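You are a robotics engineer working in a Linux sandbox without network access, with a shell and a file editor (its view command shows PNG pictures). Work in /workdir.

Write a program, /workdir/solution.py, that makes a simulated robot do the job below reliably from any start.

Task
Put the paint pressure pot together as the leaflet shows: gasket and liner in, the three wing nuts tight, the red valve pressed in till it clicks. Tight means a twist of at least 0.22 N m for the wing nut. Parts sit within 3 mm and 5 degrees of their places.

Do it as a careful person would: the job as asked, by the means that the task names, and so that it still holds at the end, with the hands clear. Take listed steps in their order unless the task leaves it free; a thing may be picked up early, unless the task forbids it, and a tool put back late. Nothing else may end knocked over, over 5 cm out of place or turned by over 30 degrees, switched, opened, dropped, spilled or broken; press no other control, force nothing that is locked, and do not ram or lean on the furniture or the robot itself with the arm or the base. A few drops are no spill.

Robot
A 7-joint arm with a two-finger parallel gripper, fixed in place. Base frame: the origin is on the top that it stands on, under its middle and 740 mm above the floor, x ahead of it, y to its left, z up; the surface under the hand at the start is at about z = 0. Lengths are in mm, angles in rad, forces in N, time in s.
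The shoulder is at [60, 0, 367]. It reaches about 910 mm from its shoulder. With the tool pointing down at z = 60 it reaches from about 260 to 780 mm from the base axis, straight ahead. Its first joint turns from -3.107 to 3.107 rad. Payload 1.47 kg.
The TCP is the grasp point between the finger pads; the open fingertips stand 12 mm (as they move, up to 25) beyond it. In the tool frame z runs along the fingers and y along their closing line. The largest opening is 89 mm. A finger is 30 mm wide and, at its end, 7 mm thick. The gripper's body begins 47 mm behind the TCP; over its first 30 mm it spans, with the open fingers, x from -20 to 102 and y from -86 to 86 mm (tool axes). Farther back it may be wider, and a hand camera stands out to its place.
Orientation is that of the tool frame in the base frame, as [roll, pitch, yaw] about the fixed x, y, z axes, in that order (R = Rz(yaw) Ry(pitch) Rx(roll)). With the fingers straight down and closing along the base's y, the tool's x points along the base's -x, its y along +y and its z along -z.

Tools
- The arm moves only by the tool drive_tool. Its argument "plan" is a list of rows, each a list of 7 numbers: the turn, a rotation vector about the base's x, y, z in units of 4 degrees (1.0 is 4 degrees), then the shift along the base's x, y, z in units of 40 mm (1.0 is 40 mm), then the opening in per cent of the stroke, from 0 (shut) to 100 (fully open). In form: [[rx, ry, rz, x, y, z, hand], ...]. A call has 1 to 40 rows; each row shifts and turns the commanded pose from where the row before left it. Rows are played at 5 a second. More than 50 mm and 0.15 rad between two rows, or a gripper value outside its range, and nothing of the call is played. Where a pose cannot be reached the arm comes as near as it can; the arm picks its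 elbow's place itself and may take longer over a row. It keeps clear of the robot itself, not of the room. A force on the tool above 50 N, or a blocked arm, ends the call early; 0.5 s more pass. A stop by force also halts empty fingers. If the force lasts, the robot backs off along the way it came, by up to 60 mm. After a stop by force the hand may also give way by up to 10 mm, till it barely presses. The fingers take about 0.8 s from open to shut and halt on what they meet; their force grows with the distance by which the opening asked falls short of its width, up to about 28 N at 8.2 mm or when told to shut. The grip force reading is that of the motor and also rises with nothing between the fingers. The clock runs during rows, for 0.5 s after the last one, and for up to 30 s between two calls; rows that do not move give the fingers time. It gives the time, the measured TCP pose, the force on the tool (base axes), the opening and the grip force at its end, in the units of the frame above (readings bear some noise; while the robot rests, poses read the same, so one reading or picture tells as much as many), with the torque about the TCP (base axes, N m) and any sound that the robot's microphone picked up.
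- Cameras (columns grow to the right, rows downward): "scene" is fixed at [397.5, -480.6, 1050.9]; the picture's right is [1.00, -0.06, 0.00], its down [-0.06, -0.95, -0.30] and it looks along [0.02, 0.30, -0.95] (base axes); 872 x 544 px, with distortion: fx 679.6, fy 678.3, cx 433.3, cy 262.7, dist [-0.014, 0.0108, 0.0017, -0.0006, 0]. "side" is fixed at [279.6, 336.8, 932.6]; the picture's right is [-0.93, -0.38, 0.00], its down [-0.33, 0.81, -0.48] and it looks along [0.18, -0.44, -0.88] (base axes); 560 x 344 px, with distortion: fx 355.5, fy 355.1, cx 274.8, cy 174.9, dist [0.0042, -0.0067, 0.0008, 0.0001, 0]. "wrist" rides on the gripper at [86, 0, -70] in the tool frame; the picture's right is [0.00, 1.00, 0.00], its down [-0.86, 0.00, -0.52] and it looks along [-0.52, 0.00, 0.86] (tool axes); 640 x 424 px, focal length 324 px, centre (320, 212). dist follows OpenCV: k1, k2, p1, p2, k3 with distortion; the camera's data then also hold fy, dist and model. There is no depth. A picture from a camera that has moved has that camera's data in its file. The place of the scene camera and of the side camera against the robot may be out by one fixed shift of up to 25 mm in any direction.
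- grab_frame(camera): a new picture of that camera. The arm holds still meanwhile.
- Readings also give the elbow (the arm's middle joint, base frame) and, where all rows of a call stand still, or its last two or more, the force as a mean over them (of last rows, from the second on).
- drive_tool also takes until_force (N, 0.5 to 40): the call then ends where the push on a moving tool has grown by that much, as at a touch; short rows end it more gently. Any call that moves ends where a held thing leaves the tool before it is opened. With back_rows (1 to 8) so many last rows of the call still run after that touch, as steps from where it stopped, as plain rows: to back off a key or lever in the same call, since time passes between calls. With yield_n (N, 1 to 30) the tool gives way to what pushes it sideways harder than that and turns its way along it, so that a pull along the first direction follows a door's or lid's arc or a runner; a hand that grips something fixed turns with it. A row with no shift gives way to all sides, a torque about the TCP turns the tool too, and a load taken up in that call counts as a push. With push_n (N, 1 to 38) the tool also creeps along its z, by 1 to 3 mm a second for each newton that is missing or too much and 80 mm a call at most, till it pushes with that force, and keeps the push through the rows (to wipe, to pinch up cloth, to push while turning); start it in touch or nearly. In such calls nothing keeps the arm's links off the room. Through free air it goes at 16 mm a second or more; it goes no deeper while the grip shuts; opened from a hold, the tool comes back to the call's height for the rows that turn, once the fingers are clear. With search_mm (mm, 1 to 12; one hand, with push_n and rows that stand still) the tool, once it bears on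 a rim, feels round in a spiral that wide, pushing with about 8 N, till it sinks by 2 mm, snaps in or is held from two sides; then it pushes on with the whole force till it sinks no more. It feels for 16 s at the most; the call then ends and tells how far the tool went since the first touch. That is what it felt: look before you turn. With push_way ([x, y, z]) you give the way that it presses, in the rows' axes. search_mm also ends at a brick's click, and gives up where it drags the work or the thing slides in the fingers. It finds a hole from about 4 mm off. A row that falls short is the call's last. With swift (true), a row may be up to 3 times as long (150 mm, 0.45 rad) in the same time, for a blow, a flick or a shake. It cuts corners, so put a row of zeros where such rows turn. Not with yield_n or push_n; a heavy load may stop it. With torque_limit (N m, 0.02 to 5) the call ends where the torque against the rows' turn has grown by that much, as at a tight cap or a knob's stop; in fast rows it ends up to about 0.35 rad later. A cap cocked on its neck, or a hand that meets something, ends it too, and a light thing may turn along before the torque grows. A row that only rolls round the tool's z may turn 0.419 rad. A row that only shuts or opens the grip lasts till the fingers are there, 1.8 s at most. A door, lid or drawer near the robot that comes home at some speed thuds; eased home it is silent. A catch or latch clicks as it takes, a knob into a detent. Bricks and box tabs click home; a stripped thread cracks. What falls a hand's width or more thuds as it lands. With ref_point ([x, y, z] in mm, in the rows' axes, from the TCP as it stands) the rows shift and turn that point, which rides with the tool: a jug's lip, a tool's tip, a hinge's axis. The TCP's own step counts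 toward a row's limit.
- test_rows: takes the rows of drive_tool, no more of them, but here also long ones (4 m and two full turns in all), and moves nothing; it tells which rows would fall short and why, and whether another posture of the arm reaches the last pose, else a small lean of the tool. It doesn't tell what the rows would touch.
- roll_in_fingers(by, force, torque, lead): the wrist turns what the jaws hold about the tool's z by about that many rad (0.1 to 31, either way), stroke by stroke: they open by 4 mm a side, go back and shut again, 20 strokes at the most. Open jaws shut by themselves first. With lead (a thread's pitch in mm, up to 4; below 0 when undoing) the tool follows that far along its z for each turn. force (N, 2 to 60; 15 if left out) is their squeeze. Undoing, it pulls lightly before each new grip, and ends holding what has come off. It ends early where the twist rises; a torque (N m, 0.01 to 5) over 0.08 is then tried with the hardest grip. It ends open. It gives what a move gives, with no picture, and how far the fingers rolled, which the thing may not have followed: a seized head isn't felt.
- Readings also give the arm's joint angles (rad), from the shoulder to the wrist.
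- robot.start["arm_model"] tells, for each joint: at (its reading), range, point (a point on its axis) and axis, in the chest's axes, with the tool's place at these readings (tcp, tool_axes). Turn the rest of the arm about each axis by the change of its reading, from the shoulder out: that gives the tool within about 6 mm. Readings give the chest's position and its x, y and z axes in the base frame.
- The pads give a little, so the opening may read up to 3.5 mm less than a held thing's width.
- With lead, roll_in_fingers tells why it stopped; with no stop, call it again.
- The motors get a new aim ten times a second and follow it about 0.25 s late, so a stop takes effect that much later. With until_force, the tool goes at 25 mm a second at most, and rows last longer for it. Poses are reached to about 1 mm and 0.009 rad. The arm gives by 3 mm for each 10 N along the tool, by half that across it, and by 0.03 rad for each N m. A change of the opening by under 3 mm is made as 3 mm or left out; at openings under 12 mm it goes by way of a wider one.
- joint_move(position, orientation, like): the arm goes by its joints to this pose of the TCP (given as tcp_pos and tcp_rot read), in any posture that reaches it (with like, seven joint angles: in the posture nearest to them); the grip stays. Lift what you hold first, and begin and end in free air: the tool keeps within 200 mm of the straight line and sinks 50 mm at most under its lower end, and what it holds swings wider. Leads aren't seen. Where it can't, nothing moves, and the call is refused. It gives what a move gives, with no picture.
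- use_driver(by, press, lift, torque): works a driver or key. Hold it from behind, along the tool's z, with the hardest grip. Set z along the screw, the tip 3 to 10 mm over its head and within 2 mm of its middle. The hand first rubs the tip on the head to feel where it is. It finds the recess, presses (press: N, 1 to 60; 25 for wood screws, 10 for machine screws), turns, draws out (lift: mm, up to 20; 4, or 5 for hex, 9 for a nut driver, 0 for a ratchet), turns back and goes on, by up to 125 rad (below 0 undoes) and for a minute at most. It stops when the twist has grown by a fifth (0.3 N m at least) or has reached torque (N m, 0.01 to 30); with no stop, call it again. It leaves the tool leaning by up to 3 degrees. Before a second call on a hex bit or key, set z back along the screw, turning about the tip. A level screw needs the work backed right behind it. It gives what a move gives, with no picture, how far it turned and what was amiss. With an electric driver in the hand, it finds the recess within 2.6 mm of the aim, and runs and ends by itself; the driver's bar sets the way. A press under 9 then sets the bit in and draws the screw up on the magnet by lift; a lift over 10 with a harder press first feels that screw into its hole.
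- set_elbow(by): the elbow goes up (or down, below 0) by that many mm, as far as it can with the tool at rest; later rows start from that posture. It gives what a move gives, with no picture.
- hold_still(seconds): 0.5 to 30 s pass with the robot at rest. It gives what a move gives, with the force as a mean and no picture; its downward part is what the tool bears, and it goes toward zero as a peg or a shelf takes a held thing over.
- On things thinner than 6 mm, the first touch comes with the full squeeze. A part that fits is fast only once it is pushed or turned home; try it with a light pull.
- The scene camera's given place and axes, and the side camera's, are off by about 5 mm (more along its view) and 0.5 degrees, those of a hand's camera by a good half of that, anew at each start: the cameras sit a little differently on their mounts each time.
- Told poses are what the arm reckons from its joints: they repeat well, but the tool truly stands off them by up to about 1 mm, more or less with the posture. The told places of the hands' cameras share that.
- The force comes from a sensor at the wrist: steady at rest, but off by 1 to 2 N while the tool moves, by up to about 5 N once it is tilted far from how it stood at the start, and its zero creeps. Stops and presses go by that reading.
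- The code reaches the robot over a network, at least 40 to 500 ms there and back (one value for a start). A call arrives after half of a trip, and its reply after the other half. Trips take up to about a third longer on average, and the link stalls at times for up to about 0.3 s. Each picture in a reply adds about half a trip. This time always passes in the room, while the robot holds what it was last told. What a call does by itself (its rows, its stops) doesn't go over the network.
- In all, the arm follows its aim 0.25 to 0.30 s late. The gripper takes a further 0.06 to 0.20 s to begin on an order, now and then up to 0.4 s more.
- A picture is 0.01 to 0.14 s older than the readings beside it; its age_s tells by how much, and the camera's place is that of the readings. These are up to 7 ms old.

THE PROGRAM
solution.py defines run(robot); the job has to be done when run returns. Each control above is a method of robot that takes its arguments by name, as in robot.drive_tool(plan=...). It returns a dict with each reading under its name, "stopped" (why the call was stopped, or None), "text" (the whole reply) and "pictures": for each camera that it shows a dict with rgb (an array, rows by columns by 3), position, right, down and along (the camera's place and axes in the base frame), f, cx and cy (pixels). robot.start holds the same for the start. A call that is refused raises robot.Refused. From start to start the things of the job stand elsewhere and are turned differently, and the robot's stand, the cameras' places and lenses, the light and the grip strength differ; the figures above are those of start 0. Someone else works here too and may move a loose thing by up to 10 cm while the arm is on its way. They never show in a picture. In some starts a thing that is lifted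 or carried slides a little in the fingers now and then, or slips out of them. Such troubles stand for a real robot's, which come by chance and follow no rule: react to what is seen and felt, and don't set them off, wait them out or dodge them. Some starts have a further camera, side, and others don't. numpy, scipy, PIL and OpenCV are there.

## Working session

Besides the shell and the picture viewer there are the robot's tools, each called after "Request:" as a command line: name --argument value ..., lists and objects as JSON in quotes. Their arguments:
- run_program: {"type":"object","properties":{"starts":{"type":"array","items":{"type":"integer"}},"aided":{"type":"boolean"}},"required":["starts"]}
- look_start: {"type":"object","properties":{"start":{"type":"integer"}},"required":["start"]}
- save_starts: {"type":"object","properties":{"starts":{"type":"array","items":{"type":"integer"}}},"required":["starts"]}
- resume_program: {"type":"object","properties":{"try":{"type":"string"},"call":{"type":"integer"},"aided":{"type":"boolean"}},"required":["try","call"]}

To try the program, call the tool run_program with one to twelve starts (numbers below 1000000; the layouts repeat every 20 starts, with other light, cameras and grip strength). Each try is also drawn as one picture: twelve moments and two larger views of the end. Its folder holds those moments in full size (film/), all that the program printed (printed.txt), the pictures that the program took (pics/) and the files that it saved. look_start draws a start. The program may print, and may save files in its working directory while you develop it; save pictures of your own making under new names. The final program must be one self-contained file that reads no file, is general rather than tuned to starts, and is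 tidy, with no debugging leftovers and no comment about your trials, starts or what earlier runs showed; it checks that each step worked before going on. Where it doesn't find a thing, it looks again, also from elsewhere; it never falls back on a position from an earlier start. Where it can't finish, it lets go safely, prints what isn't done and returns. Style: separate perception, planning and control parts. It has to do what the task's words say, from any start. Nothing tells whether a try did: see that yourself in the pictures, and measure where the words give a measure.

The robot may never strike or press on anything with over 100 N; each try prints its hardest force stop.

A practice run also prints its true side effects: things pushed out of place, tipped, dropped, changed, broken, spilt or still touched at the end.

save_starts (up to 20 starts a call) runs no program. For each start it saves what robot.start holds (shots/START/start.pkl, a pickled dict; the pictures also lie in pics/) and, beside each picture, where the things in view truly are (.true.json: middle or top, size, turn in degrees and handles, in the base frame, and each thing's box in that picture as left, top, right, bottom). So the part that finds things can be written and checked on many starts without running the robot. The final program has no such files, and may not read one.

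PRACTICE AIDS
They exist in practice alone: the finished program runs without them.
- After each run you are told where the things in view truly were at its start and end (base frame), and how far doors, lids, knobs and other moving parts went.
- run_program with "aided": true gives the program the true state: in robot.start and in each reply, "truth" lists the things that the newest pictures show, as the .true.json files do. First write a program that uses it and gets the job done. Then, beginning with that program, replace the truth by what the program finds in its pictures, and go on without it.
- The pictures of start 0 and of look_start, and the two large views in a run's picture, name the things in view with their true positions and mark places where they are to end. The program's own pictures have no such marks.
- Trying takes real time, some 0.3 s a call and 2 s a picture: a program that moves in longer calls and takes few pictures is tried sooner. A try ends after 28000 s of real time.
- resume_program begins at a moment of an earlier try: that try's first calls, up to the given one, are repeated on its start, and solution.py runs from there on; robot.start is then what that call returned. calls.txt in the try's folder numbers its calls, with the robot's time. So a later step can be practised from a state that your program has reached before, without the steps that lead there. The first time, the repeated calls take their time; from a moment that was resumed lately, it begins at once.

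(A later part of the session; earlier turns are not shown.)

```bash
cd /workdir; cat src/25_bench.py; cat dev/t_rand.py; cat dev/brief.sh
```

```text
def aligned(frame, other, period):
    """A frame turned about its own z, by whole periods or (period 0) freely, to come nearest to another."""
    r = frame[:3, :3].T @ other[:3, :3]
    twist = np.arctan2(r[1, 0] - r[0, 1], r[0, 0] + r[1, 1])
    return frame @ spin(twist - wrap(twist, period) if period else twist)


def see_in_hand(view, model, held):
    """The fit, in the tool frame, of a part that the fingers are thought to hold at that pose.

    One picture tells little about the distance, so a slide downward is taken to be likelier than any other shift.
    """
    finder, expected, closing = Finder([view], []), view.tool @ held, view.tool[:3, 1]
    down = unit(closing * closing[2] - EZ)
    axes = np.array([np.cross(closing, down), closing, down])
    slack, sags = (BY_ITS_WALL, range(-28, 29, 7)) if model is GASKET else (IN_FINGERS, [0])

    def likelihood(fit):
        slide = np.clip((fit.middle - apply(expected, model.middle)) @ down, 0, 10)
        stray = mismatch(model, fit.pose, shifted(expected, slide * down))
        return fit.support - (0.7 * stray + 0.1 * slide) / model.radius

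    fits = [finder.refine(model, shifted(expected, slide * down), 1.5, slack, axes) for slide in np.arange(0, 10, 1.5)]
    if max(map(likelihood, fits)) < SURE:
        pads, turns = EZ * (fingertip(view.opening) - 10), grid(sags, range(-30, 31, 5), [0]) * DEG
        starts = view.tool @ [turned(held, rot(turn), pads) for turn in turns]
        shifts = grid(np.arange(-10, 11), [0], np.arange(-6, 13, 3)) @ axes
        evidence = finder.evidence(model, starts, shifts, 1.5)
        for column in {len(starts) // 2, *np.argsort(-evidence.max(0))[:4]}:
            start = shifted(starts[column], shifts[evidence[:, column].argmax()])
            fits.append(finder.refine(model, start, 2.5, slack, axes))
    fit = finder.refine(model, max(fits, key=likelihood).pose, 1, slack, axes)
    return Thing(model, inverse(view.tool) @ fit.pose, fit.support)


class Bench:
    """What is known of the bench: its bare mat, the fixtures, the pot, the parts on it and the loose ones."""

    def __init__(self):
        self.mat, self.pot = None, None
        self.fixtures, self.fitted, self.loose = [Thing(ROBOT_FOOT, pose(), 1)], [], []

    def things(self, *left_out):
        everything = (*self.fixtures, self.pot, *self.fitted, *self.loose)
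        return [thing for thing in everything if thing and thing.support > POSSIBLE and thing not in left_out]

    def forget(self, thing):
        self.loose = [other for other in self.loose if other is not thing]

    def put_last(self, thing):
        self.loose.sort(key=lambda other: other is thing)

    def map_mat(self, views):
        """Notes the places where most views that show them show bare mat."""
        places = grid(*(np.arange(low, high, MAT_CELL) for low, high in BENCH), [0])
        votes = np.zeros(len(places))
        for view in views:
            pixels, depth = view.project(places)
            seen = view.unhidden(view.cover([]), pixels, depth)
            x, y = np.rint(pixels[seen]).astype(int).T
            votes[seen] += cv2.blur(view.colours[..., MAT].astype(np.float32), (7, 7))[y, x] - 0.5
        bare = (votes > 0).reshape(len(np.unique(places[:, 0])), -1)
        self.mat = places[ndimage.binary_opening(bare, np.ones((5, 5))).ravel()]

    def seek(self, model, views, region=BENCH, wanted=1, left_out=()):
        """Fits of a model in a region of the bench, the best first: upright if that will do, else at any tilt."""
        finder = Finder(views, self.things(*left_out))
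        if not len(model.tilts):
            return finder.find(model, region, peaks=3)
        fits = []
        for tilts in ([0], [0, *model.tilts]):
            if sum(fit.support > SURE for fit in fits) < wanted:
                fits = distinct(fits + finder.find(model, region, LOW_LIFTS, tilts, 12 if model is NUT else 4, wanted))
        return fits

    def note_loose(self, model, views, wanted=1):
        fits = self.seek(model, views, wanted=wanted)
        self.loose += [fit for fit in fits[:wanted + 1] if fit.support > FAINT]

    def strays(self, model, views, point, left_out=()):
        """Fits of a part that has fallen or rolled away from a point, be it onto the pot; the best first."""
        finder, top = Finder(views, self.things(*left_out)), around(self.pot.middle, STUD_CIRCLE + 5)
        fits = self.seek(model, views, around(point, STRAY), left_out=left_out)
        for tilts in ([0], model.tilts) if norm((point - self.pot.middle)[:2]) < POT.radius else ():
            if not any(fit.support > SURE for fit in fits):
                fits += finder.find(model, top, HIGH_LIFTS, tilts)
        return [fit for fit in distinct(fits) if fit.support > POSSIBLE]

    def note_at_pot(self, model, views):
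        self.loose += self.strays(model, views, self.pot.middle)[:2]

    def let_fall(self, thing):
        """Takes a thing to have dropped straight down onto whatever is under it."""
        others, thing.support = self.things(thing), FAINT
        while thing.hull[:, 2].min() > 0 and all(other.distance(thing.hull).min() > -1 for other in others):
            thing.pose = shifted(thing.pose, -2 * EZ)

    def calibrate(self, views):
        """Fits the pot and the camera's error together."""
        finder = Finder(views, [])
        for reach in (8, 3):
            self.pot = finder.refine(POT, self.pot.pose, reach, LEVEL, calibrate=True)

    def _fit_pot(self, views, frame):
        """A fit of the pot that starts from this pose, with all that is on it taken along."""
        moved = [Thing(thing.model, frame @ inverse(self.pot.pose) @ thing.pose) for thing in self.fitted]
        return Finder(views, self.things(self.pot, *self.fitted) + moved).refine(POT, frame, 3, LEVEL)

    def _turn_pot(self, views, fit):
        """A fit at the same place, with the pot and all that is on it turned as the views show them."""
        finder, pot = Finder(views, self.things(self.pot, *self.fitted)), self.pot
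        frames = pose(fit.pose[:3, 3], pot.pose[:3, :3]) @ [spin(angle * DEG) for angle in np.arange(-60, 60, 1.5)]
        evidence = sum(finder.evidence(thing.model, frames @ inverse(pot.pose) @ thing.pose, np.zeros((1, 3)), 2)
                       for thing in (pot, *self.fitted) if thing.model.period)
        return self._fit_pot(views, frames[evidence.argmax()])

    def place_pot(self, views, search=False):
        """Follows the pot, with all that is on it, in new views; False if they do not show it."""
        pot, fit = self.pot, self._fit_pot(views, self.pot.pose)
        if len(views) == 1 and fit.support < Finder(views, self.things(pot)).support(POT, pot.pose) + 0.1:
            fit.pose = pot.pose  # a single view overrules what is known only where it clearly differs
        if search and fit.support < CERTAIN:
            found = self.seek(POT, views, around(fit.middle, 2 * STRAY), left_out=(pot, *self.fitted))
            fit = best_of([fit, *(self._turn_pot(views, other) for other in found[:1])])
            fit = best_of([fit, self._turn_pot(views, fit)])
        if fit.support > (POSSIBLE if search else LIKELY):
            motion, pot.pose = fit.pose @ inverse(pot.pose), fit.pose
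            for thing in self.fitted:
                thing.pose = motion @ thing.pose
        return fit.support > LIKELY

    def _place_neighbour(self, thing, views):
        """Follows a thing that the views show in passing; a fixture that has been shifted is sought nearby."""
        model = thing.model
        fit = Finder(views, self.things(thing)).refine(model, thing.pose, 3, FREE if len(model.tilts) else LEVEL)
        if thing in self.fixtures and fit.support < SURE:
            found = self.seek(model, views, around(thing.middle, STRAY), left_out=(thing,))
            fit = best_of([fit, *(other for other in found if other.support > CERTAIN)])
        if fit.support > LIKELY or thing in self.loose:
            thing.pose, thing.support = fit.pose, fit.support

    def place(self, thing, views):
        """Fits a part, and the things beside it, to close views; it is sought farther off if it has gone."""
        for other in self.fixtures[1:] + self.loose:
            if other is not thing and other.distance(thing.middle[None])[0] < thing.model.radius + 40:
                self._place_neighbour(other, views)
        model, finder = thing.model, Finder(views, self.things(thing))
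        lifts = thing.hull[:, 2].min() + np.array([-6, 0, 6])
        fit = finder.refine(model, thing.pose, 3)
        for tilts in ([0], [0, *model.tilts]):
            if fit.support < CERTAIN:
                fit = best_of([fit, *finder.find(model, around(thing.middle, 1), lifts, tilts)])
        if fit.support < SURE:
            fit = best_of([fit, *self.strays(model, views, thing.middle, (thing,))])
        fit = finder.polish(fit)
        thing.pose, thing.support = self.grounded(fit), fit.support
        self.loose = [other for other in self.loose
                      if other is thing or other.support > LIKELY or norm(other.middle - thing.middle) > model.radius]

    def grounded(self, fit):
        """The pose of a fit, raised if it seems to be sunk by over 1 mm into the mat or the top of a board."""
        low = fit.hull[fit.hull[:, 2].argmin()]
        boards = any(thing.distance(np.array([[*low[:2], BOARD_TOP / 2]]))[0] < -2 for thing in self.fixtures)
        sunk = BOARD_TOP * (boards and low[2] > BOARD_TOP / 2) - low[2]
        return shifted(fit.pose, EZ * np.clip(sunk - 1, 0, 3))

    def still_there(self, thing, view):
        fit = Finder([view], self.things(thing)).refine(thing.model, thing.pose, 1.5, LEVEL)
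        return fit.support > POSSIBLE and norm(fit.middle - thing.middle) < 2
"""One part moved or dropped at random; its step is run on the kinematic robot."""
from t_dry import *
import io,contextlib
def stable(m,rng):
    H=ConvexHull(m.points); com={NUT:9.3,LID:12,VALVE:22,LINER:39,GASKET:2.2}[m]*EZ
    up=unit(rng.normal(size=3)); P=m.points[H.vertices]-com
    for k in range(400):
        c=unit(up+rng.normal(size=(30,3))*0.05*0.99**k); h=-(c@P.T).min(1)
        if h.min()< -(P@up).min(): up=c[h.argmin()]
    return rot(EZ*rng.uniform(0,7))@swing(up,EZ)
def case(seed):
    rng=np.random.default_rng(seed); s=rng.choice(ALL); R,j=make(s); b=j.bench=R.truth; R.step='x'; arm=j.arm
    R.q=arm.solve(next(j.planner().overview(450,430,[0]))[None])[0][0]; R.T=arm.forward(R.q[None])[0][0]; j.driver.reading=R.rd(); j.driver.aim=R.T
    order=[GASKET,LINER,LID,NUT,VALVE]; m=[NUT,NUT,NUT,LID,LINER,VALVE,GASKET][seed%7]; part=PARTS[m]; k=0; n=rng.integers(3)
    for t in list(b.loose):
        if order.index(t.model)<order.index(m) or (m is NUT and t.model is NUT and k<n):
            t.pose=b.pot.pose@(STUDS[k]@spin(rng.uniform(0,3)) if t.model is NUT else pose())@pose(EZ*(PARTS[t.model].seat-7.5*(t.model is NUT))); k+=t.model is NUT; b.forget(t); b.fitted.append(t)
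    t=[t for t in b.loose if t.model is m][0]; p0=t.middle; moved=rng.uniform()<.4
    while True:
        p=(p0+heading(rng.uniform(0,7))*rng.uniform(50,100) if moved else p0+(b.pot.middle-p0)*rng.uniform()+rng.normal(size=3)*50)*[1,1,0]
        t.pose=pose(p)@m.resting(stable(m,rng) if m is LID or not(m is GASKET or moved) else rot(EZ*rng.uniform(0,7)))
        if any(o.distance((p+4*EZ)[None])[0]<-3 for o in b.fixtures): t.pose=shifted(t.pose,8*EZ)
        elif b.pot.distance((p+6*EZ)[None])[0]<-3: t.pose=shifted(t.pose,12.5*EZ)
        if min(o.distance(t.hull).min() for o in b.things(t))>-0.5: break
    o='%d %s %d %s T%.0f z%.0f pot%.0f r%.0f'%(seed,m.name.split()[-1],s,'mv' if moved else 'dr',tilt(t.pose)/DEG,t.hull[:,2].min(),norm((t.middle-b.pot.middle)[:2]),norm((t.middle-arm.shoulder)[:2]))
    return R,j,part,t,(STUDS[n] if m is NUT else pose()),o
if __name__=='__main__':
  for seed in (range(int(sys.argv[1]),int(sys.argv[2])) if sys.argv[1]!='-' else map(int,sys.argv[2:])):
    R,j,part,t,place,o=case(seed); t0=time.time(); out=io.StringIO()
    try:
        with contextlib.redirect_stdout(out): j.fit(part,place)
    except (GaveUp,Setback) as e: R.notes.append('STOP')
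    L=[l[14:] for l in out.getvalue().splitlines()]
    print(o,'%.0frad'%R.dq,R.worst[:2],'top',R.top[0],[f'{L.count(l)}x {l}' for l in set(L)] or '',R.notes[-5:] or '','%.0fs'%(time.time()-t0),flush=True)
f=/workdir/runs/$1/trace.txt; [ -f $f ] || f=/workdir/runs/$1/printed.txt
grep -v -e 'stops so far' -e 'place_pot True' -e 'torque grew' -e '] take w' $f | sed -e 's/  */ /g' -e 's/ c[0-9]* w[0-9]*\]/]/' -e 's/wing nut/nut/' -e 's/ lift \[ 0. 0. [0-9.]*\]//' -e 's/ goal .*//' | cut -c1-${2:-150}
```

```bash
cd /workdir; cat src/00_head.py src/50_job.py src/40_control.py
```

```text
"""Assembles the paint pressure pot: gasket, liner, lid, three wing nuts, relief valve.

The file has five parts: geometry and part models, perception, planning, control, and the job.
Lengths are in mm, angles in rad, forces in N; a pose is a 4 x 4 matrix in the base frame.
"""
import contextlib
import functools
import itertools
from dataclasses import dataclass

import cv2
import numpy as np
from scipy import ndimage
from scipy.spatial import ConvexHull, cKDTree
from scipy.spatial.transform import Rotation

# ======================================================================================
# Geometry
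# ======================================================================================

DEG = np.pi / 180
EX, EY, EZ = np.eye(3)


def unit(v):
    v = np.asarray(v, float)
    return v / np.maximum(np.linalg.norm(v, axis=-1, keepdims=True), 1e-9)


def norm(v):
    return np.linalg.norm(v, axis=-1)


def wrap(angle, period=2 * np.pi):
    return (angle + period / 2) % period - period / 2


def heading(angle):
    return np.array([np.cos(angle), np.sin(angle), 0.0])


def rot(vector):
    return cv2.Rodrigues(np.asarray(vector, float))[0]


def rotvec(matrix):
    return Rotation.from_matrix(matrix).as_rotvec()


def angle_between(a, b):
    return np.arccos(np.clip(np.sum(unit(a) * unit(b), axis=-1), -1, 1))


def swing(a, b):
    """The smallest rotation that turns direction a into direction b."""
    axis = np.cross(a, b)
    if norm(axis) < 1e-6:
        axis = np.cross(a, EX if abs(a[0]) < 0.9 else EY)
    return rot(unit(axis) * angle_between(a, b))


def pose(position=(0, 0, 0), rotation=(EX, EY, EZ)):
    matrix = np.zeros(np.broadcast_shapes(np.shape(position)[:-1], np.shape(rotation)[:-2]) + (4, 4))
    matrix[..., :3, 3], matrix[..., :3, :3], matrix[..., 3, 3] = position, rotation, 1
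    return matrix


def spin(angle):
    return pose(rotation=rot(EZ * angle))


def inverse(frame):
    return pose(-frame[:3, :3].T @ frame[:3, 3], frame[:3, :3].T)


def apply(frame, points):
    """Points given in a frame (or in each of several frames), as they lie in its parent."""
    origin = frame[:3, 3] if frame.ndim == 2 else frame[:, None, :3, 3]
    return np.asarray(points) @ frame[..., :3, :3].swapaxes(-1, -2) + origin


def shifted(frame, shift):
    return pose(frame[..., :3, 3] + shift, frame[..., :3, :3])


def turned(frame, rotation, pivot):
    """The frame after a rotation about a point, both given in the frame's parent."""
    return pose(pivot - rotation @ pivot, rotation) @ frame


def gap(a, b):
    """Distance and angle between two poses."""
    return norm(a[:3, 3] - b[:3, 3]), norm(rotvec(a[:3, :3] @ b[:3, :3].T))


def tilt(frame):
    return angle_between(frame[..., :3, 2], EZ)


def grid(*axes):
    return np.stack(np.meshgrid(*axes, indexing="ij"), -1).reshape(-1, len(axes))


def fractions(length, step):
    count = max(1, int(round(length / step)))
    return (np.arange(count) + 0.5) / count


def spread(index, count):
    """So many entries, taken evenly from a list of indices."""
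    return index[np.arange(count) * len(index) // count] if len(index) else np.zeros(count, int)


def thinned(points, cell):
    return points[np.unique(np.rint(points / cell), axis=0, return_index=True)[1]]




# ======================================================================================
# The job
# ======================================================================================

SURVEYS = ((480, 450, range(-80, 81, 20)), (560, 400, range(70, -71, -20)), (330, 400, range(-75, 76, 30)))
ATTEMPTS = 14
FIRM, TIGHT, HARD_PUSH = 0.25, 0.34, 36.0
STROKE_END, NUT_OPENING = np.pi / 2, 46.0


class GaveUp(Exception):
    """The job cannot go on."""


@dataclass
class Load:
    """A part in the fingers: its pose in the tool frame, and the opening at which it is held."""
    part: Part
    thing: Thing
    handle: Handle
    held: np.ndarray
    width: float


class Job:
    def __init__(self, robot):
        self.driver, self.arm, self.bench = Driver(robot), Arm(robot.start), Bench()
        self.load, self.shunned = None, []

    # ---- getting about and looking ----

    def planner(self, *left_out):
        things = self.bench.things(self.load and self.load.thing, *left_out)
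        return Planner(self.arm, self.bench.mat, things, self.shunned)

    def balls(self):
        """Balls that stand for the hand and its load."""
        load = self.load
        if not load:
            return hand_balls(self.driver.opening)
        hull = apply(load.held, load.thing.model.hull)
        if load.handle.ring:  # its far side may droop
            hull = np.vstack([hull, hull - 0.45 * np.outer(np.abs(hull[:, 1]), load.held[:3, 2])])
        return np.vstack([hand_balls(load.handle.width), np.c_[hull, np.full(len(hull), 2)]])

    def check_load(self):
        """Keeps track of the part in the fingers, and notices when it has left them."""
        load, width = self.load, self.driver.width
        if not load:
            return
        if load.handle is NUT_TIPS and NUT_HUB.fits(width):  # the wings have swung out from between the pads
            view, load.handle, load.width = self.driver.look(), NUT_HUB, width
            load.held = best_of(see_in_hand(view, NUT, load.held @ spin(a * DEG)) for a in range(30, 151, 15)).pose
        load.thing.pose = self.driver.tool @ load.held
        if width < (load.width + 2 * load.handle.squeeze) / 3:
            self.load = None
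            self.bench.let_fall(load.thing)
            raise Setback(f"the {load.thing.model.name} slipped out of the fingers")

    def travel(self, target):
        """Goes to a pose by a clear way; a load is kept low where it can be, so that it has not far to fall."""
        driver = self.driver
        if self.load:
            driver.follow(self.planner().low_way(driver.tool, driver.joints, target, self.balls()))
            self.check_load()
        for rise in (0, 70, 140):
            legs = self.planner().route(driver.joints, target, self.balls(), rise)
            all(driver.swing_along(*leg) for leg in legs)
            self.check_load()
            if driver.is_at(target, 6):
                return
            if not legs:
                break
        raise Setback("the arm finds no clear way")

    def look_from(self, tools, count=None):
        """Views from these tool poses, or from the first so many of them that the arm gets to."""
        views, load = [], self.load
        for tool in itertools.islice(tools, count and count + 4):
            try:
                self.travel(tool)
                if not load:
                    self.driver.grip(STROKE)
                views.append(self.driver.look())
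            except Setback:
                if self.load is not load:
                    raise
            if len(views) == count:
                break
        return views

    def inspect(self, thing, count, earlier=()):
        """Close views of a thing, from other sides than the earlier ones."""
        eyes, balls = [view.eye for view in earlier], self.balls() if self.load else hand_balls(STROKE)
        return self.look_from(self.planner(thing).viewpoints(thing, eyes, self.driver.joints, balls), count)

    def survey(self):
        """Finds the pot, the fixtures and the parts, and learns the camera's error on the pot."""
        bench, views = self.bench, []
        for arc in SURVEYS:
            views += self.look_from(self.planner().overview(*arc))
            self.driver.camera.learn_mat(views)
            bench.map_mat(views)
            bench.fixtures[1:] = []
            bench.fixtures += bench.seek(LEAFLET, views)[:1]
            bench.pot = next((fit for fit in bench.seek(POT, views) if fit.support > FAINT), None)
            if bench.pot:
                break
        else:
            raise GaveUp("the pot is nowhere to be seen")
        bench.calibrate(views)
        bench.calibrate(views + self.inspect(bench.pot, 4))
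        for model in (GASKET, LINER, LID):
            bench.note_loose(model, views)
        for model in (LID_BOARD, GASKET_BOARD):
            bench.fixtures += bench.seek(model, views)[:1]
        bench.note_loose(VALVE, views)
        bench.note_loose(NUT, views, len(STUDS))

    def searches(self, model):
        """Looks for a part from ever new places, pausing after each."""
        yield
        for board in self.bench.fixtures[2:]:
            self.bench.note_loose(model, self.inspect(board, 3))
            yield
        for arc in SURVEYS:
            self.bench.note_loose(model, self.look_from(self.planner().overview(*arc)))
            yield
            self.bench.note_at_pot(model, self.inspect(self.bench.pot, 3))
            yield

    def locate(self, model):
        """A loose part of this kind, placed exactly by close views; the bench is searched anew if need be."""
        for _ in self.searches(model):
            for thing in [thing for thing in self.bench.loose if thing.model is model]:
                if thing in self.bench.loose and self.examine(thing):
                    return thing
                self.bench.forget(thing)
        raise GaveUp(f"no {model.name} is to be seen")

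    def examine(self, thing):
        """Places a thing by close views, more of them if it has strayed or is tilted; False if it is not there."""
        views = []
        for _ in range(3):
            expected = thing.middle
            views = views[-2:] + self.inspect(thing, 2, views)
            if norm(expected - self.bench.pot.middle) < POT.radius:
                self.bench.place_pot(views, search=True)
            self.bench.place(thing, views)
            plain = thing.support > SURE and tilt(thing.pose) < 2 * DEG
            if thing.support < POSSIBLE or ((plain or len(views) > 2) and norm(thing.middle - expected) < 35):
                break
        return thing.support > LIKELY

    # ---- taking and putting ----

    def take(self, part, thing, transfer):
        driver, handle, tool = self.driver, transfer.handle, thing.pose @ transfer.grasp
        doubted = any(norm((tool - other)[:3, 3]) < 30 for other in self.shunned)
        self.shunned.append(tool)
        driver.grip(handle.wide)
        self.travel(backed(tool, STAND_OFF))
        if not doubted and not self.bench.still_there(thing, driver.look()):
            raise Setback(f"the {thing.model.name} has moved")
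        if not driver.approach(tool):
            raise Setback(f"the fingers did not get round the {thing.model.name}")
        held = inverse(driver.tool) @ thing.pose
        held[1, 3] = inverse(transfer.grasp)[1, 3]
        driver.grip(handle.squeeze)
        if not handle.fits(driver.width):
            raise Setback(f"the fingers missed the {thing.model.name}")
        self.load = Load(part, thing, handle, held, driver.width)
        if not self.lift(transfer.lift):
            raise Setback(f"the {thing.model.name} is caught on something")

    def lift(self, shift):
        """Lifts the load by that shift; if something holds it back, it is put back and let go, and this gives False."""
        driver, start = self.driver, self.driver.tool
        free = driver.move(shifted(start, shift), until_force=TUG)
        self.check_load()
        if not free:
            driver.approach(start)
            self.check_load()
            self.release()
        return free

    def line_up(self, goal, height, keyed):
        """Holds the load that far above a goal in the pot's frame, by sight; gives the tool's pose for the goal."""
        driver, load, pot = self.driver, self.load, self.bench.pot
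        for _ in range(3):
            view = driver.look()
            load.held = see_in_hand(view, load.thing.model, load.held).pose
            self.check_load()
            self.bench.place_pot([view])
            tool = aligned(pot.pose @ goal, load.thing.pose, keyed) @ inverse(load.held)
            near = driver.is_at(shifted(tool, EZ * height), 4)
            free = driver.move(shifted(tool, EZ * height), until_force=TOUCH)
            self.check_load()
            if near or not free:
                break
        return tool

    def bring_over(self, goal):
        """Carries the load to a goal in the pot's frame, and makes sure that the pot is still there."""
        bench, load = self.bench, self.load
        self.travel(bench.pot.pose @ goal @ inverse(load.held))
        if not bench.place_pot([self.driver.look()]):
            if not any(bench.place_pot(self.inspect(bench.pot, count), search=True) for count in (2, 4)):
                raise Setback("the pot is not where it was")
            self.travel(bench.pot.pose @ goal @ inverse(load.held))

    def lower(self, tool, drop):
        """Lowers the load until it touches, stirring lightly if it catches; False if it stays over `drop` short."""
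        driver = self.driver
        for radius in (0, 1.7, 1.7, 2.6, 1.2):
            if radius:
                driver.stir(shifted(tool, EZ * (driver.tool[2, 3] - tool[2, 3] - 2.5)), radius)
            driver.move(shifted(tool, -3 * EZ), step=3, until_force=TOUCH)
            self.check_load()
            if driver.tool[2, 3] - tool[2, 3] < drop + 3 * (radius > 0):
                return True
        return False

    def release(self):
        load, self.load = self.load, None
        self.driver.grip(load.handle.loose)
        self.driver.move(backed(self.driver.tool, STAND_OFF))

    def insert(self, transfer):
        load, pot = self.load, self.bench.pot
        part, goal = load.part, inverse(pot.pose) @ transfer.goal
        for _ in range(2):
            self.bring_over(shifted(goal, EZ * part.stages[0]))
            tool = self.line_up(goal, part.stages[0], part.keyed)
            for height in part.stages[1:]:
                self.driver.move(shifted(tool, EZ * height), until_force=TOUCH)
                tool = self.line_up(goal, height, part.keyed)
            if self.lower(tool, part.drop):
                self.release()
            else:
                self.lift(EZ * (tool[2, 3] + part.stages[0] - self.driver.tool[2, 3]).clip(10))
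            if not self.load:
                load.thing.pose = aligned(pot.pose @ goal, load.thing.pose, part.keyed)
                return
        if part.model is NUT:  # one that was lost may have landed on this stud
            self.bench.loose.insert(0, Thing(NUT, pot.pose @ goal, FAINT))
        raise Setback(f"the {part.model.name} does not go in")

    def set_down(self, goal):
        load = self.load
        self.travel(shifted(goal, EZ * STAND_OFF) @ inverse(load.held))
        load.held = see_in_hand(self.driver.look(), load.thing.model, load.held).pose
        self.driver.move(shifted(goal, EZ * STAND_OFF) @ inverse(load.held))
        self.driver.move(shifted(goal, -EZ * 10) @ inverse(load.held), step=4, until_force=TOUCH)
        self.check_load()
        self.release()

    def nudge(self, thing, tool, shift):
        """Slides a part out into the open with the shut fingers."""
        driver = self.driver
        self.shunned.append(tool)
        driver.grip(0)
        self.travel(backed(tool, STAND_OFF))
        if not driver.approach(tool):
            raise Setback(f"the fingers did not get behind the {thing.model.name}")
        driver.move(shifted(tool, shift), until_force=TOUCH)
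        thing.pose = shifted(thing.pose, (driver.tool - tool)[:3, 3])
        driver.move(backed(driver.tool, STAND_OFF))

    def recover(self):
        """After a setback: puts down whatever is in the fingers, and draws the hand back."""
        load = self.load
        if load:
            with contextlib.suppress(Setback):
                self.set_down(self.planner().rest_for(load.part, load.thing, load.handle, load.held))
        if self.load:
            self.driver.move(shifted(self.driver.tool, -EZ * self.load.thing.hull[:, 2].min()), until_force=TOUCH)
            self.load.thing.pose = self.driver.tool @ self.load.held
            self.release()
        self.driver.grip(min(STROKE, max(self.driver.opening, round(self.driver.width) + 9)))
        self.driver.move(backed(self.driver.tool, STAND_OFF))

    def persist(self, attempt, *arguments):
        """Repeats an attempt, drawing back after each setback, until it gives a result."""
        for _ in range(ATTEMPTS):
            try:
                if result := attempt(*arguments):
                    return result
            except Setback as setback:
                print(f"Trying again: {setback}.")
                self.recover()
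        raise GaveUp(f"{ATTEMPTS} attempts did not do it")

    def bring_on(self, part, place):
        """Looks at a part, and gives it if it sits in its seat; else takes it there, or to where it is handier."""
        thing = self.locate(part.model)
        seat = self.bench.pot.pose @ shifted(place, EZ * part.seat)
        if part.sits(thing, seat):
            return thing
        planner = self.planner(thing)
        if transfer := planner.to_seat(part, thing, seat):
            self.take(part, thing, transfer)
            self.insert(transfer)
        elif transfer := planner.to_mat(part, thing):
            self.take(part, thing, transfer)
            self.set_down(transfer.goal)
        elif push := planner.push(thing):
            self.nudge(thing, *push)
        else:
            self.bench.put_last(thing)
            raise Setback(f"the {part.model.name} lies where the hand cannot get at it")
        return None

    def fit(self, part, place=pose()):
        """Brings a part to its seat over a place on the pot, and sees that it sits there."""
        self.shunned = []
        thing = self.persist(self.bring_on, part, place)
        self.bench.forget(thing)
        self.bench.fitted.append(thing)
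        return thing

    # ---- the wing nuts ----

    def check_nut(self, nut):
        before = nut.pose
        if not self.examine(nut) or abs(norm((nut.pose - self.bench.pot.pose)[:2, 3]) - STUD_CIRCLE) > 3:
            nut.pose = before
            raise Setback("a wing nut is not to be seen on its stud")

    def reach_nut(self, nut):
        """Brings the open fingers down round a nut's hub, with room to turn it clockwise."""
        tool = self.planner().over_nut(nut)
        self.driver.grip(NUT_OPENING)
        self.travel(backed(tool, STAND_OFF))
        if not self.driver.approach(tool):
            raise Setback("the fingers did not get round the wing nut")
        return tool

    def leave_nut(self, nut):
        nut.pose = aligned(nut.pose, self.driver.tool @ pose(rotation=DOWN), 0)
        self.driver.grip(NUT_OPENING)
        self.driver.move(backed(self.driver.tool, STAND_OFF))

    def run_down(self, nut, lid):
        """Looks at a nut, and tells whether it is just clear of the lid's lug; if not, spins it down to there."""
        self.check_nut(nut)
        driver, slack = self.driver, (inverse(lid.pose) @ nut.pose)[2, 3] - LUG_HEIGHT
        if slack < 1.6:
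            return True
        self.reach_nut(nut)
        angle, free = 2 * np.pi * (slack - 0.6) / PITCH, True
        while free and angle > 0.5:
            stroke = min(angle, STROKE_END - driver.joints[6])
            sink, angle = PITCH * stroke / (2 * np.pi), angle - stroke
            free = driver.ratchet(stroke, np.pi * (angle > 0.5), sink, TIGHT)
            nut.pose = shifted(nut.pose, -EZ * sink)
        self.leave_nut(nut)
        return False

    def feels_tight(self, zero):
        """Turns on in small steps until the resting hand feels the twist of a tight nut."""
        before = FIRM
        for _ in range(20):
            self.driver.roll(0.035)
            twist = self.driver.twist - zero
            if (before + twist) / 2 > TIGHT:
                return True
            before = twist
        return False

    def tighten(self, nut, rate):
        self.check_nut(nut)
        driver, centre = self.driver, self.reach_nut(nut)
        for _ in range(10):
            zero = driver.twist
            driver.grip(0)
            free = driver.roll(STROKE_END + 0.3 - driver.joints[6], rate, torque_limit=FIRM)
            if not free and self.feels_tight(zero):
                self.leave_nut(nut)
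                return True
            driver.grip(NUT_OPENING)
            driver.roll(-np.pi * (driver.joints[6] > 0.7) - 0.3 * (not free))
            driver.move(aligned(centre, driver.aim, 0))
        raise GaveUp("a wing nut does not get tight")

    def fit_nuts(self):
        """Runs all three nuts down, then goes round them twice, as each takes some load off the others."""
        lid, nuts = self.bench.fitted[-1], []
        for stud in STUDS:
            nuts.append(self.fit(NUT_PART, stud))
            self.persist(self.run_down, nuts[-1], lid)
        for rate, nut in itertools.product((0.07, 0.04), nuts):
            self.persist(self.tighten, nut, rate)

    # ---- the valve ----

    def press(self, valve):
        """Presses the valve with the shut fingertips until it has clicked."""
        driver, tool = self.driver, self.planner().on_valve(valve)
        driver.grip(0)
        self.travel(backed(tool, 25))
        driver.move(backed(tool, -4), step=4, until_force=TOUCH)
        driver.press(HARD_PUSH)
        driver.move(backed(tool, 25))
        if not driver.clicked:
            self.examine(valve)
            raise Setback("the valve does not click")
        return True

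    def fit_valve(self):
        self.driver.clicked = False
        self.persist(self.press, self.fit(VALVE_PART))

    def withdraw(self):
        with contextlib.suppress(Setback):
            self.recover()
            self.travel(next(self.planner().overview(450, 430, [self.driver.joints[0] / DEG])))


def run(robot):
    job = Job(robot)
    steps = [("finding the parts", job.survey),
             ("the gasket", lambda: job.fit(GASKET_PART)),
             ("the liner", lambda: job.fit(LINER_PART)),
             ("the lid", lambda: job.fit(LID_PART)),
             ("the wing nuts", job.fit_nuts),
             ("the valve", job.fit_valve)]
    try:
        while steps:
            steps[0][1]()
            print(f"Done: {steps.pop(0)[0]}.")
    except (GaveUp, Setback) as reason:
        print(f"Stopped, as {reason}. Not done: {', '.join(name for name, _ in steps)}.")
    job.withdraw()


# ======================================================================================
# Control
# ======================================================================================

ROW_SHIFT, ROW_TURN, ROW_ROLL, MOST_ROWS = 40.0, 4 * DEG, 0.4, 40
TOUCH, TUG, SIDE_GIVE, STILL = 3.5, 7.0, 0.45, np.zeros(3)


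class Setback(Exception):
    """A step went wrong in a way that another attempt may mend."""


class Driver:
    """Moves the arm and the fingers, and reads the sensors; `aim` and `opening` are what was last asked for."""

    def __init__(self, robot):
        self.robot, self.reading, self.camera = robot, robot.start, Camera()
        self.aim, self.opening, self.clicked = self.tool, STROKE, False

    @property
    def tool(self):
        return pose(self.reading["tcp_pos"], Rotation.from_euler("xyz", self.reading["tcp_rot"]).as_matrix())

    @property
    def joints(self):
        return np.array(self.reading["joint angles"])

    @property
    def width(self):
        return self.reading["gripper_width"]

    @property
    def force(self):
        return np.array(self.reading["ft_force"])

    @property
    def twist(self):
        return self.reading["moment"][2]

    def _call(self, control, aim, **arguments):
        """Runs one of the robot's controls, which is to end at that aim; True if it was not stopped on the way."""
        try:
            self.reading = getattr(self.robot, control)(**arguments)
        except self.robot.Refused as refusal:
            raise Setback(f"the robot refused a move ({refusal})") from refusal
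        self.clicked |= any(sound in str(self.reading.get("heard")) for sound in ("snap", "click"))
        self.aim = aim if not self.reading["stopped"] and self.is_at(aim, 4) else self.tool
        return not self.reading["stopped"]

    def is_at(self, target, tolerance):
        distance, angle = gap(self.tool, target)
        return distance < tolerance and angle < 4 * DEG

    def _rows(self, opening, turn=STILL, shift=STILL, count=1):
        return [np.r_[turn / count / ROW_TURN, shift / count / ROW_SHIFT, 100 * opening / STROKE].tolist()] * count

    def _straight(self, start, end, step):
        turn, shift = rotvec(end[:3, :3] @ start[:3, :3].T), (end - start)[:3, 3]
        return self._rows(self.opening, turn, shift, int(max(norm(shift) / step, norm(turn) / 0.12)) + 1)

    def _rolling(self, opening, angle, rate):
        """Rows that turn the hand about its own axis; above 0 is clockwise for a tool that points down."""
        return self._rows(opening, self.aim[:3, 2] * angle, count=int(abs(angle) / rate) + 1)

    def _drive(self, rows, **options):
        for first in range(0, len(rows), MOST_ROWS):
            aim, plan = self.aim, rows[first:first + MOST_ROWS]
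            for row in np.array(plan):
                aim = pose(aim[:3, 3] + ROW_SHIFT * row[3:6], rot(ROW_TURN * row[:3]) @ aim[:3, :3])
            if not self._call("drive_tool", aim, plan=plan, **options):
                return False
        return True

    def look(self):
        picture = self.robot.grab_frame(camera="wrist")["pictures"]["wrist"]
        return View(picture, self.camera, self.tool, self.width)

    def grip(self, opening):
        if opening != self.opening:
            self.opening = opening
            self._drive(self._rows(opening))

    def swing_along(self, path, joints):
        """Goes to the last of some poses by the joints or, if the robot declines that, through each of them."""
        try:
            return self._call("joint_move", path[-1], position=path[-1, :3, 3].tolist(), like=joints.tolist(),
                              orientation=Rotation.from_matrix(path[-1, :3, :3]).as_euler("xyz").tolist())
        except Setback:
            return self.follow(path)

    def move(self, target, step=20.0, **options):
        """Goes straight to a pose; False if a force stopped the tool or a load left it."""
        return self._drive(self._straight(self.aim, target, step), **options)

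    def approach(self, target):
        """Goes to a pose by feel; False if the hand meets something on the way."""
        for _ in range(2):
            self.move(target, until_force=TOUCH)
            if self.is_at(target, 2.5):
                return True
        return False

    def follow(self, path):
        return self._drive([row for a, b in zip([self.aim, *path], path) for row in self._straight(a, b, 30)])

    def stir(self, centre, radius):
        """Takes the tool round a small level circle and back to its centre."""
        self.follow([*(shifted(centre, radius * heading(angle * DEG)) for angle in range(0, 400, 36)), centre])

    def press(self, force):
        """Bears straight down, easing off any sideways push, until it clicks or that force is met; then lets up."""
        zero, shifts = self.force, [STILL]
        while not self.clicked and (self.force - zero)[2] < force and len(shifts) < 14:
            shifts.append((self.force - zero) * [SIDE_GIVE, SIDE_GIVE, 0] - 2.5 * EZ)
            self._drive(self._rows(self.opening, shift=shifts[-1]))
        self._drive(self._rows(self.opening, shift=-sum(shifts), count=3))

    def roll(self, angle, rate=ROW_ROLL, **options):
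        return self._drive(self._rolling(self.opening, angle, rate), **options)

    def ratchet(self, forth, back, sink, torque):
        """Shuts, rolls forth, opens, sinks and rolls back; False, with the grip shut, if that torque stopped it."""
        rows = self._rows(0) + self._rolling(0, forth, ROW_ROLL) + self._rows(0) + self._rows(self.opening)
        rows += self._rows(self.opening, shift=-EZ * sink) + self._rolling(self.opening, -back, ROW_ROLL)
        free = self._drive(rows, torque_limit=torque)
        self.opening *= free
        return free
```

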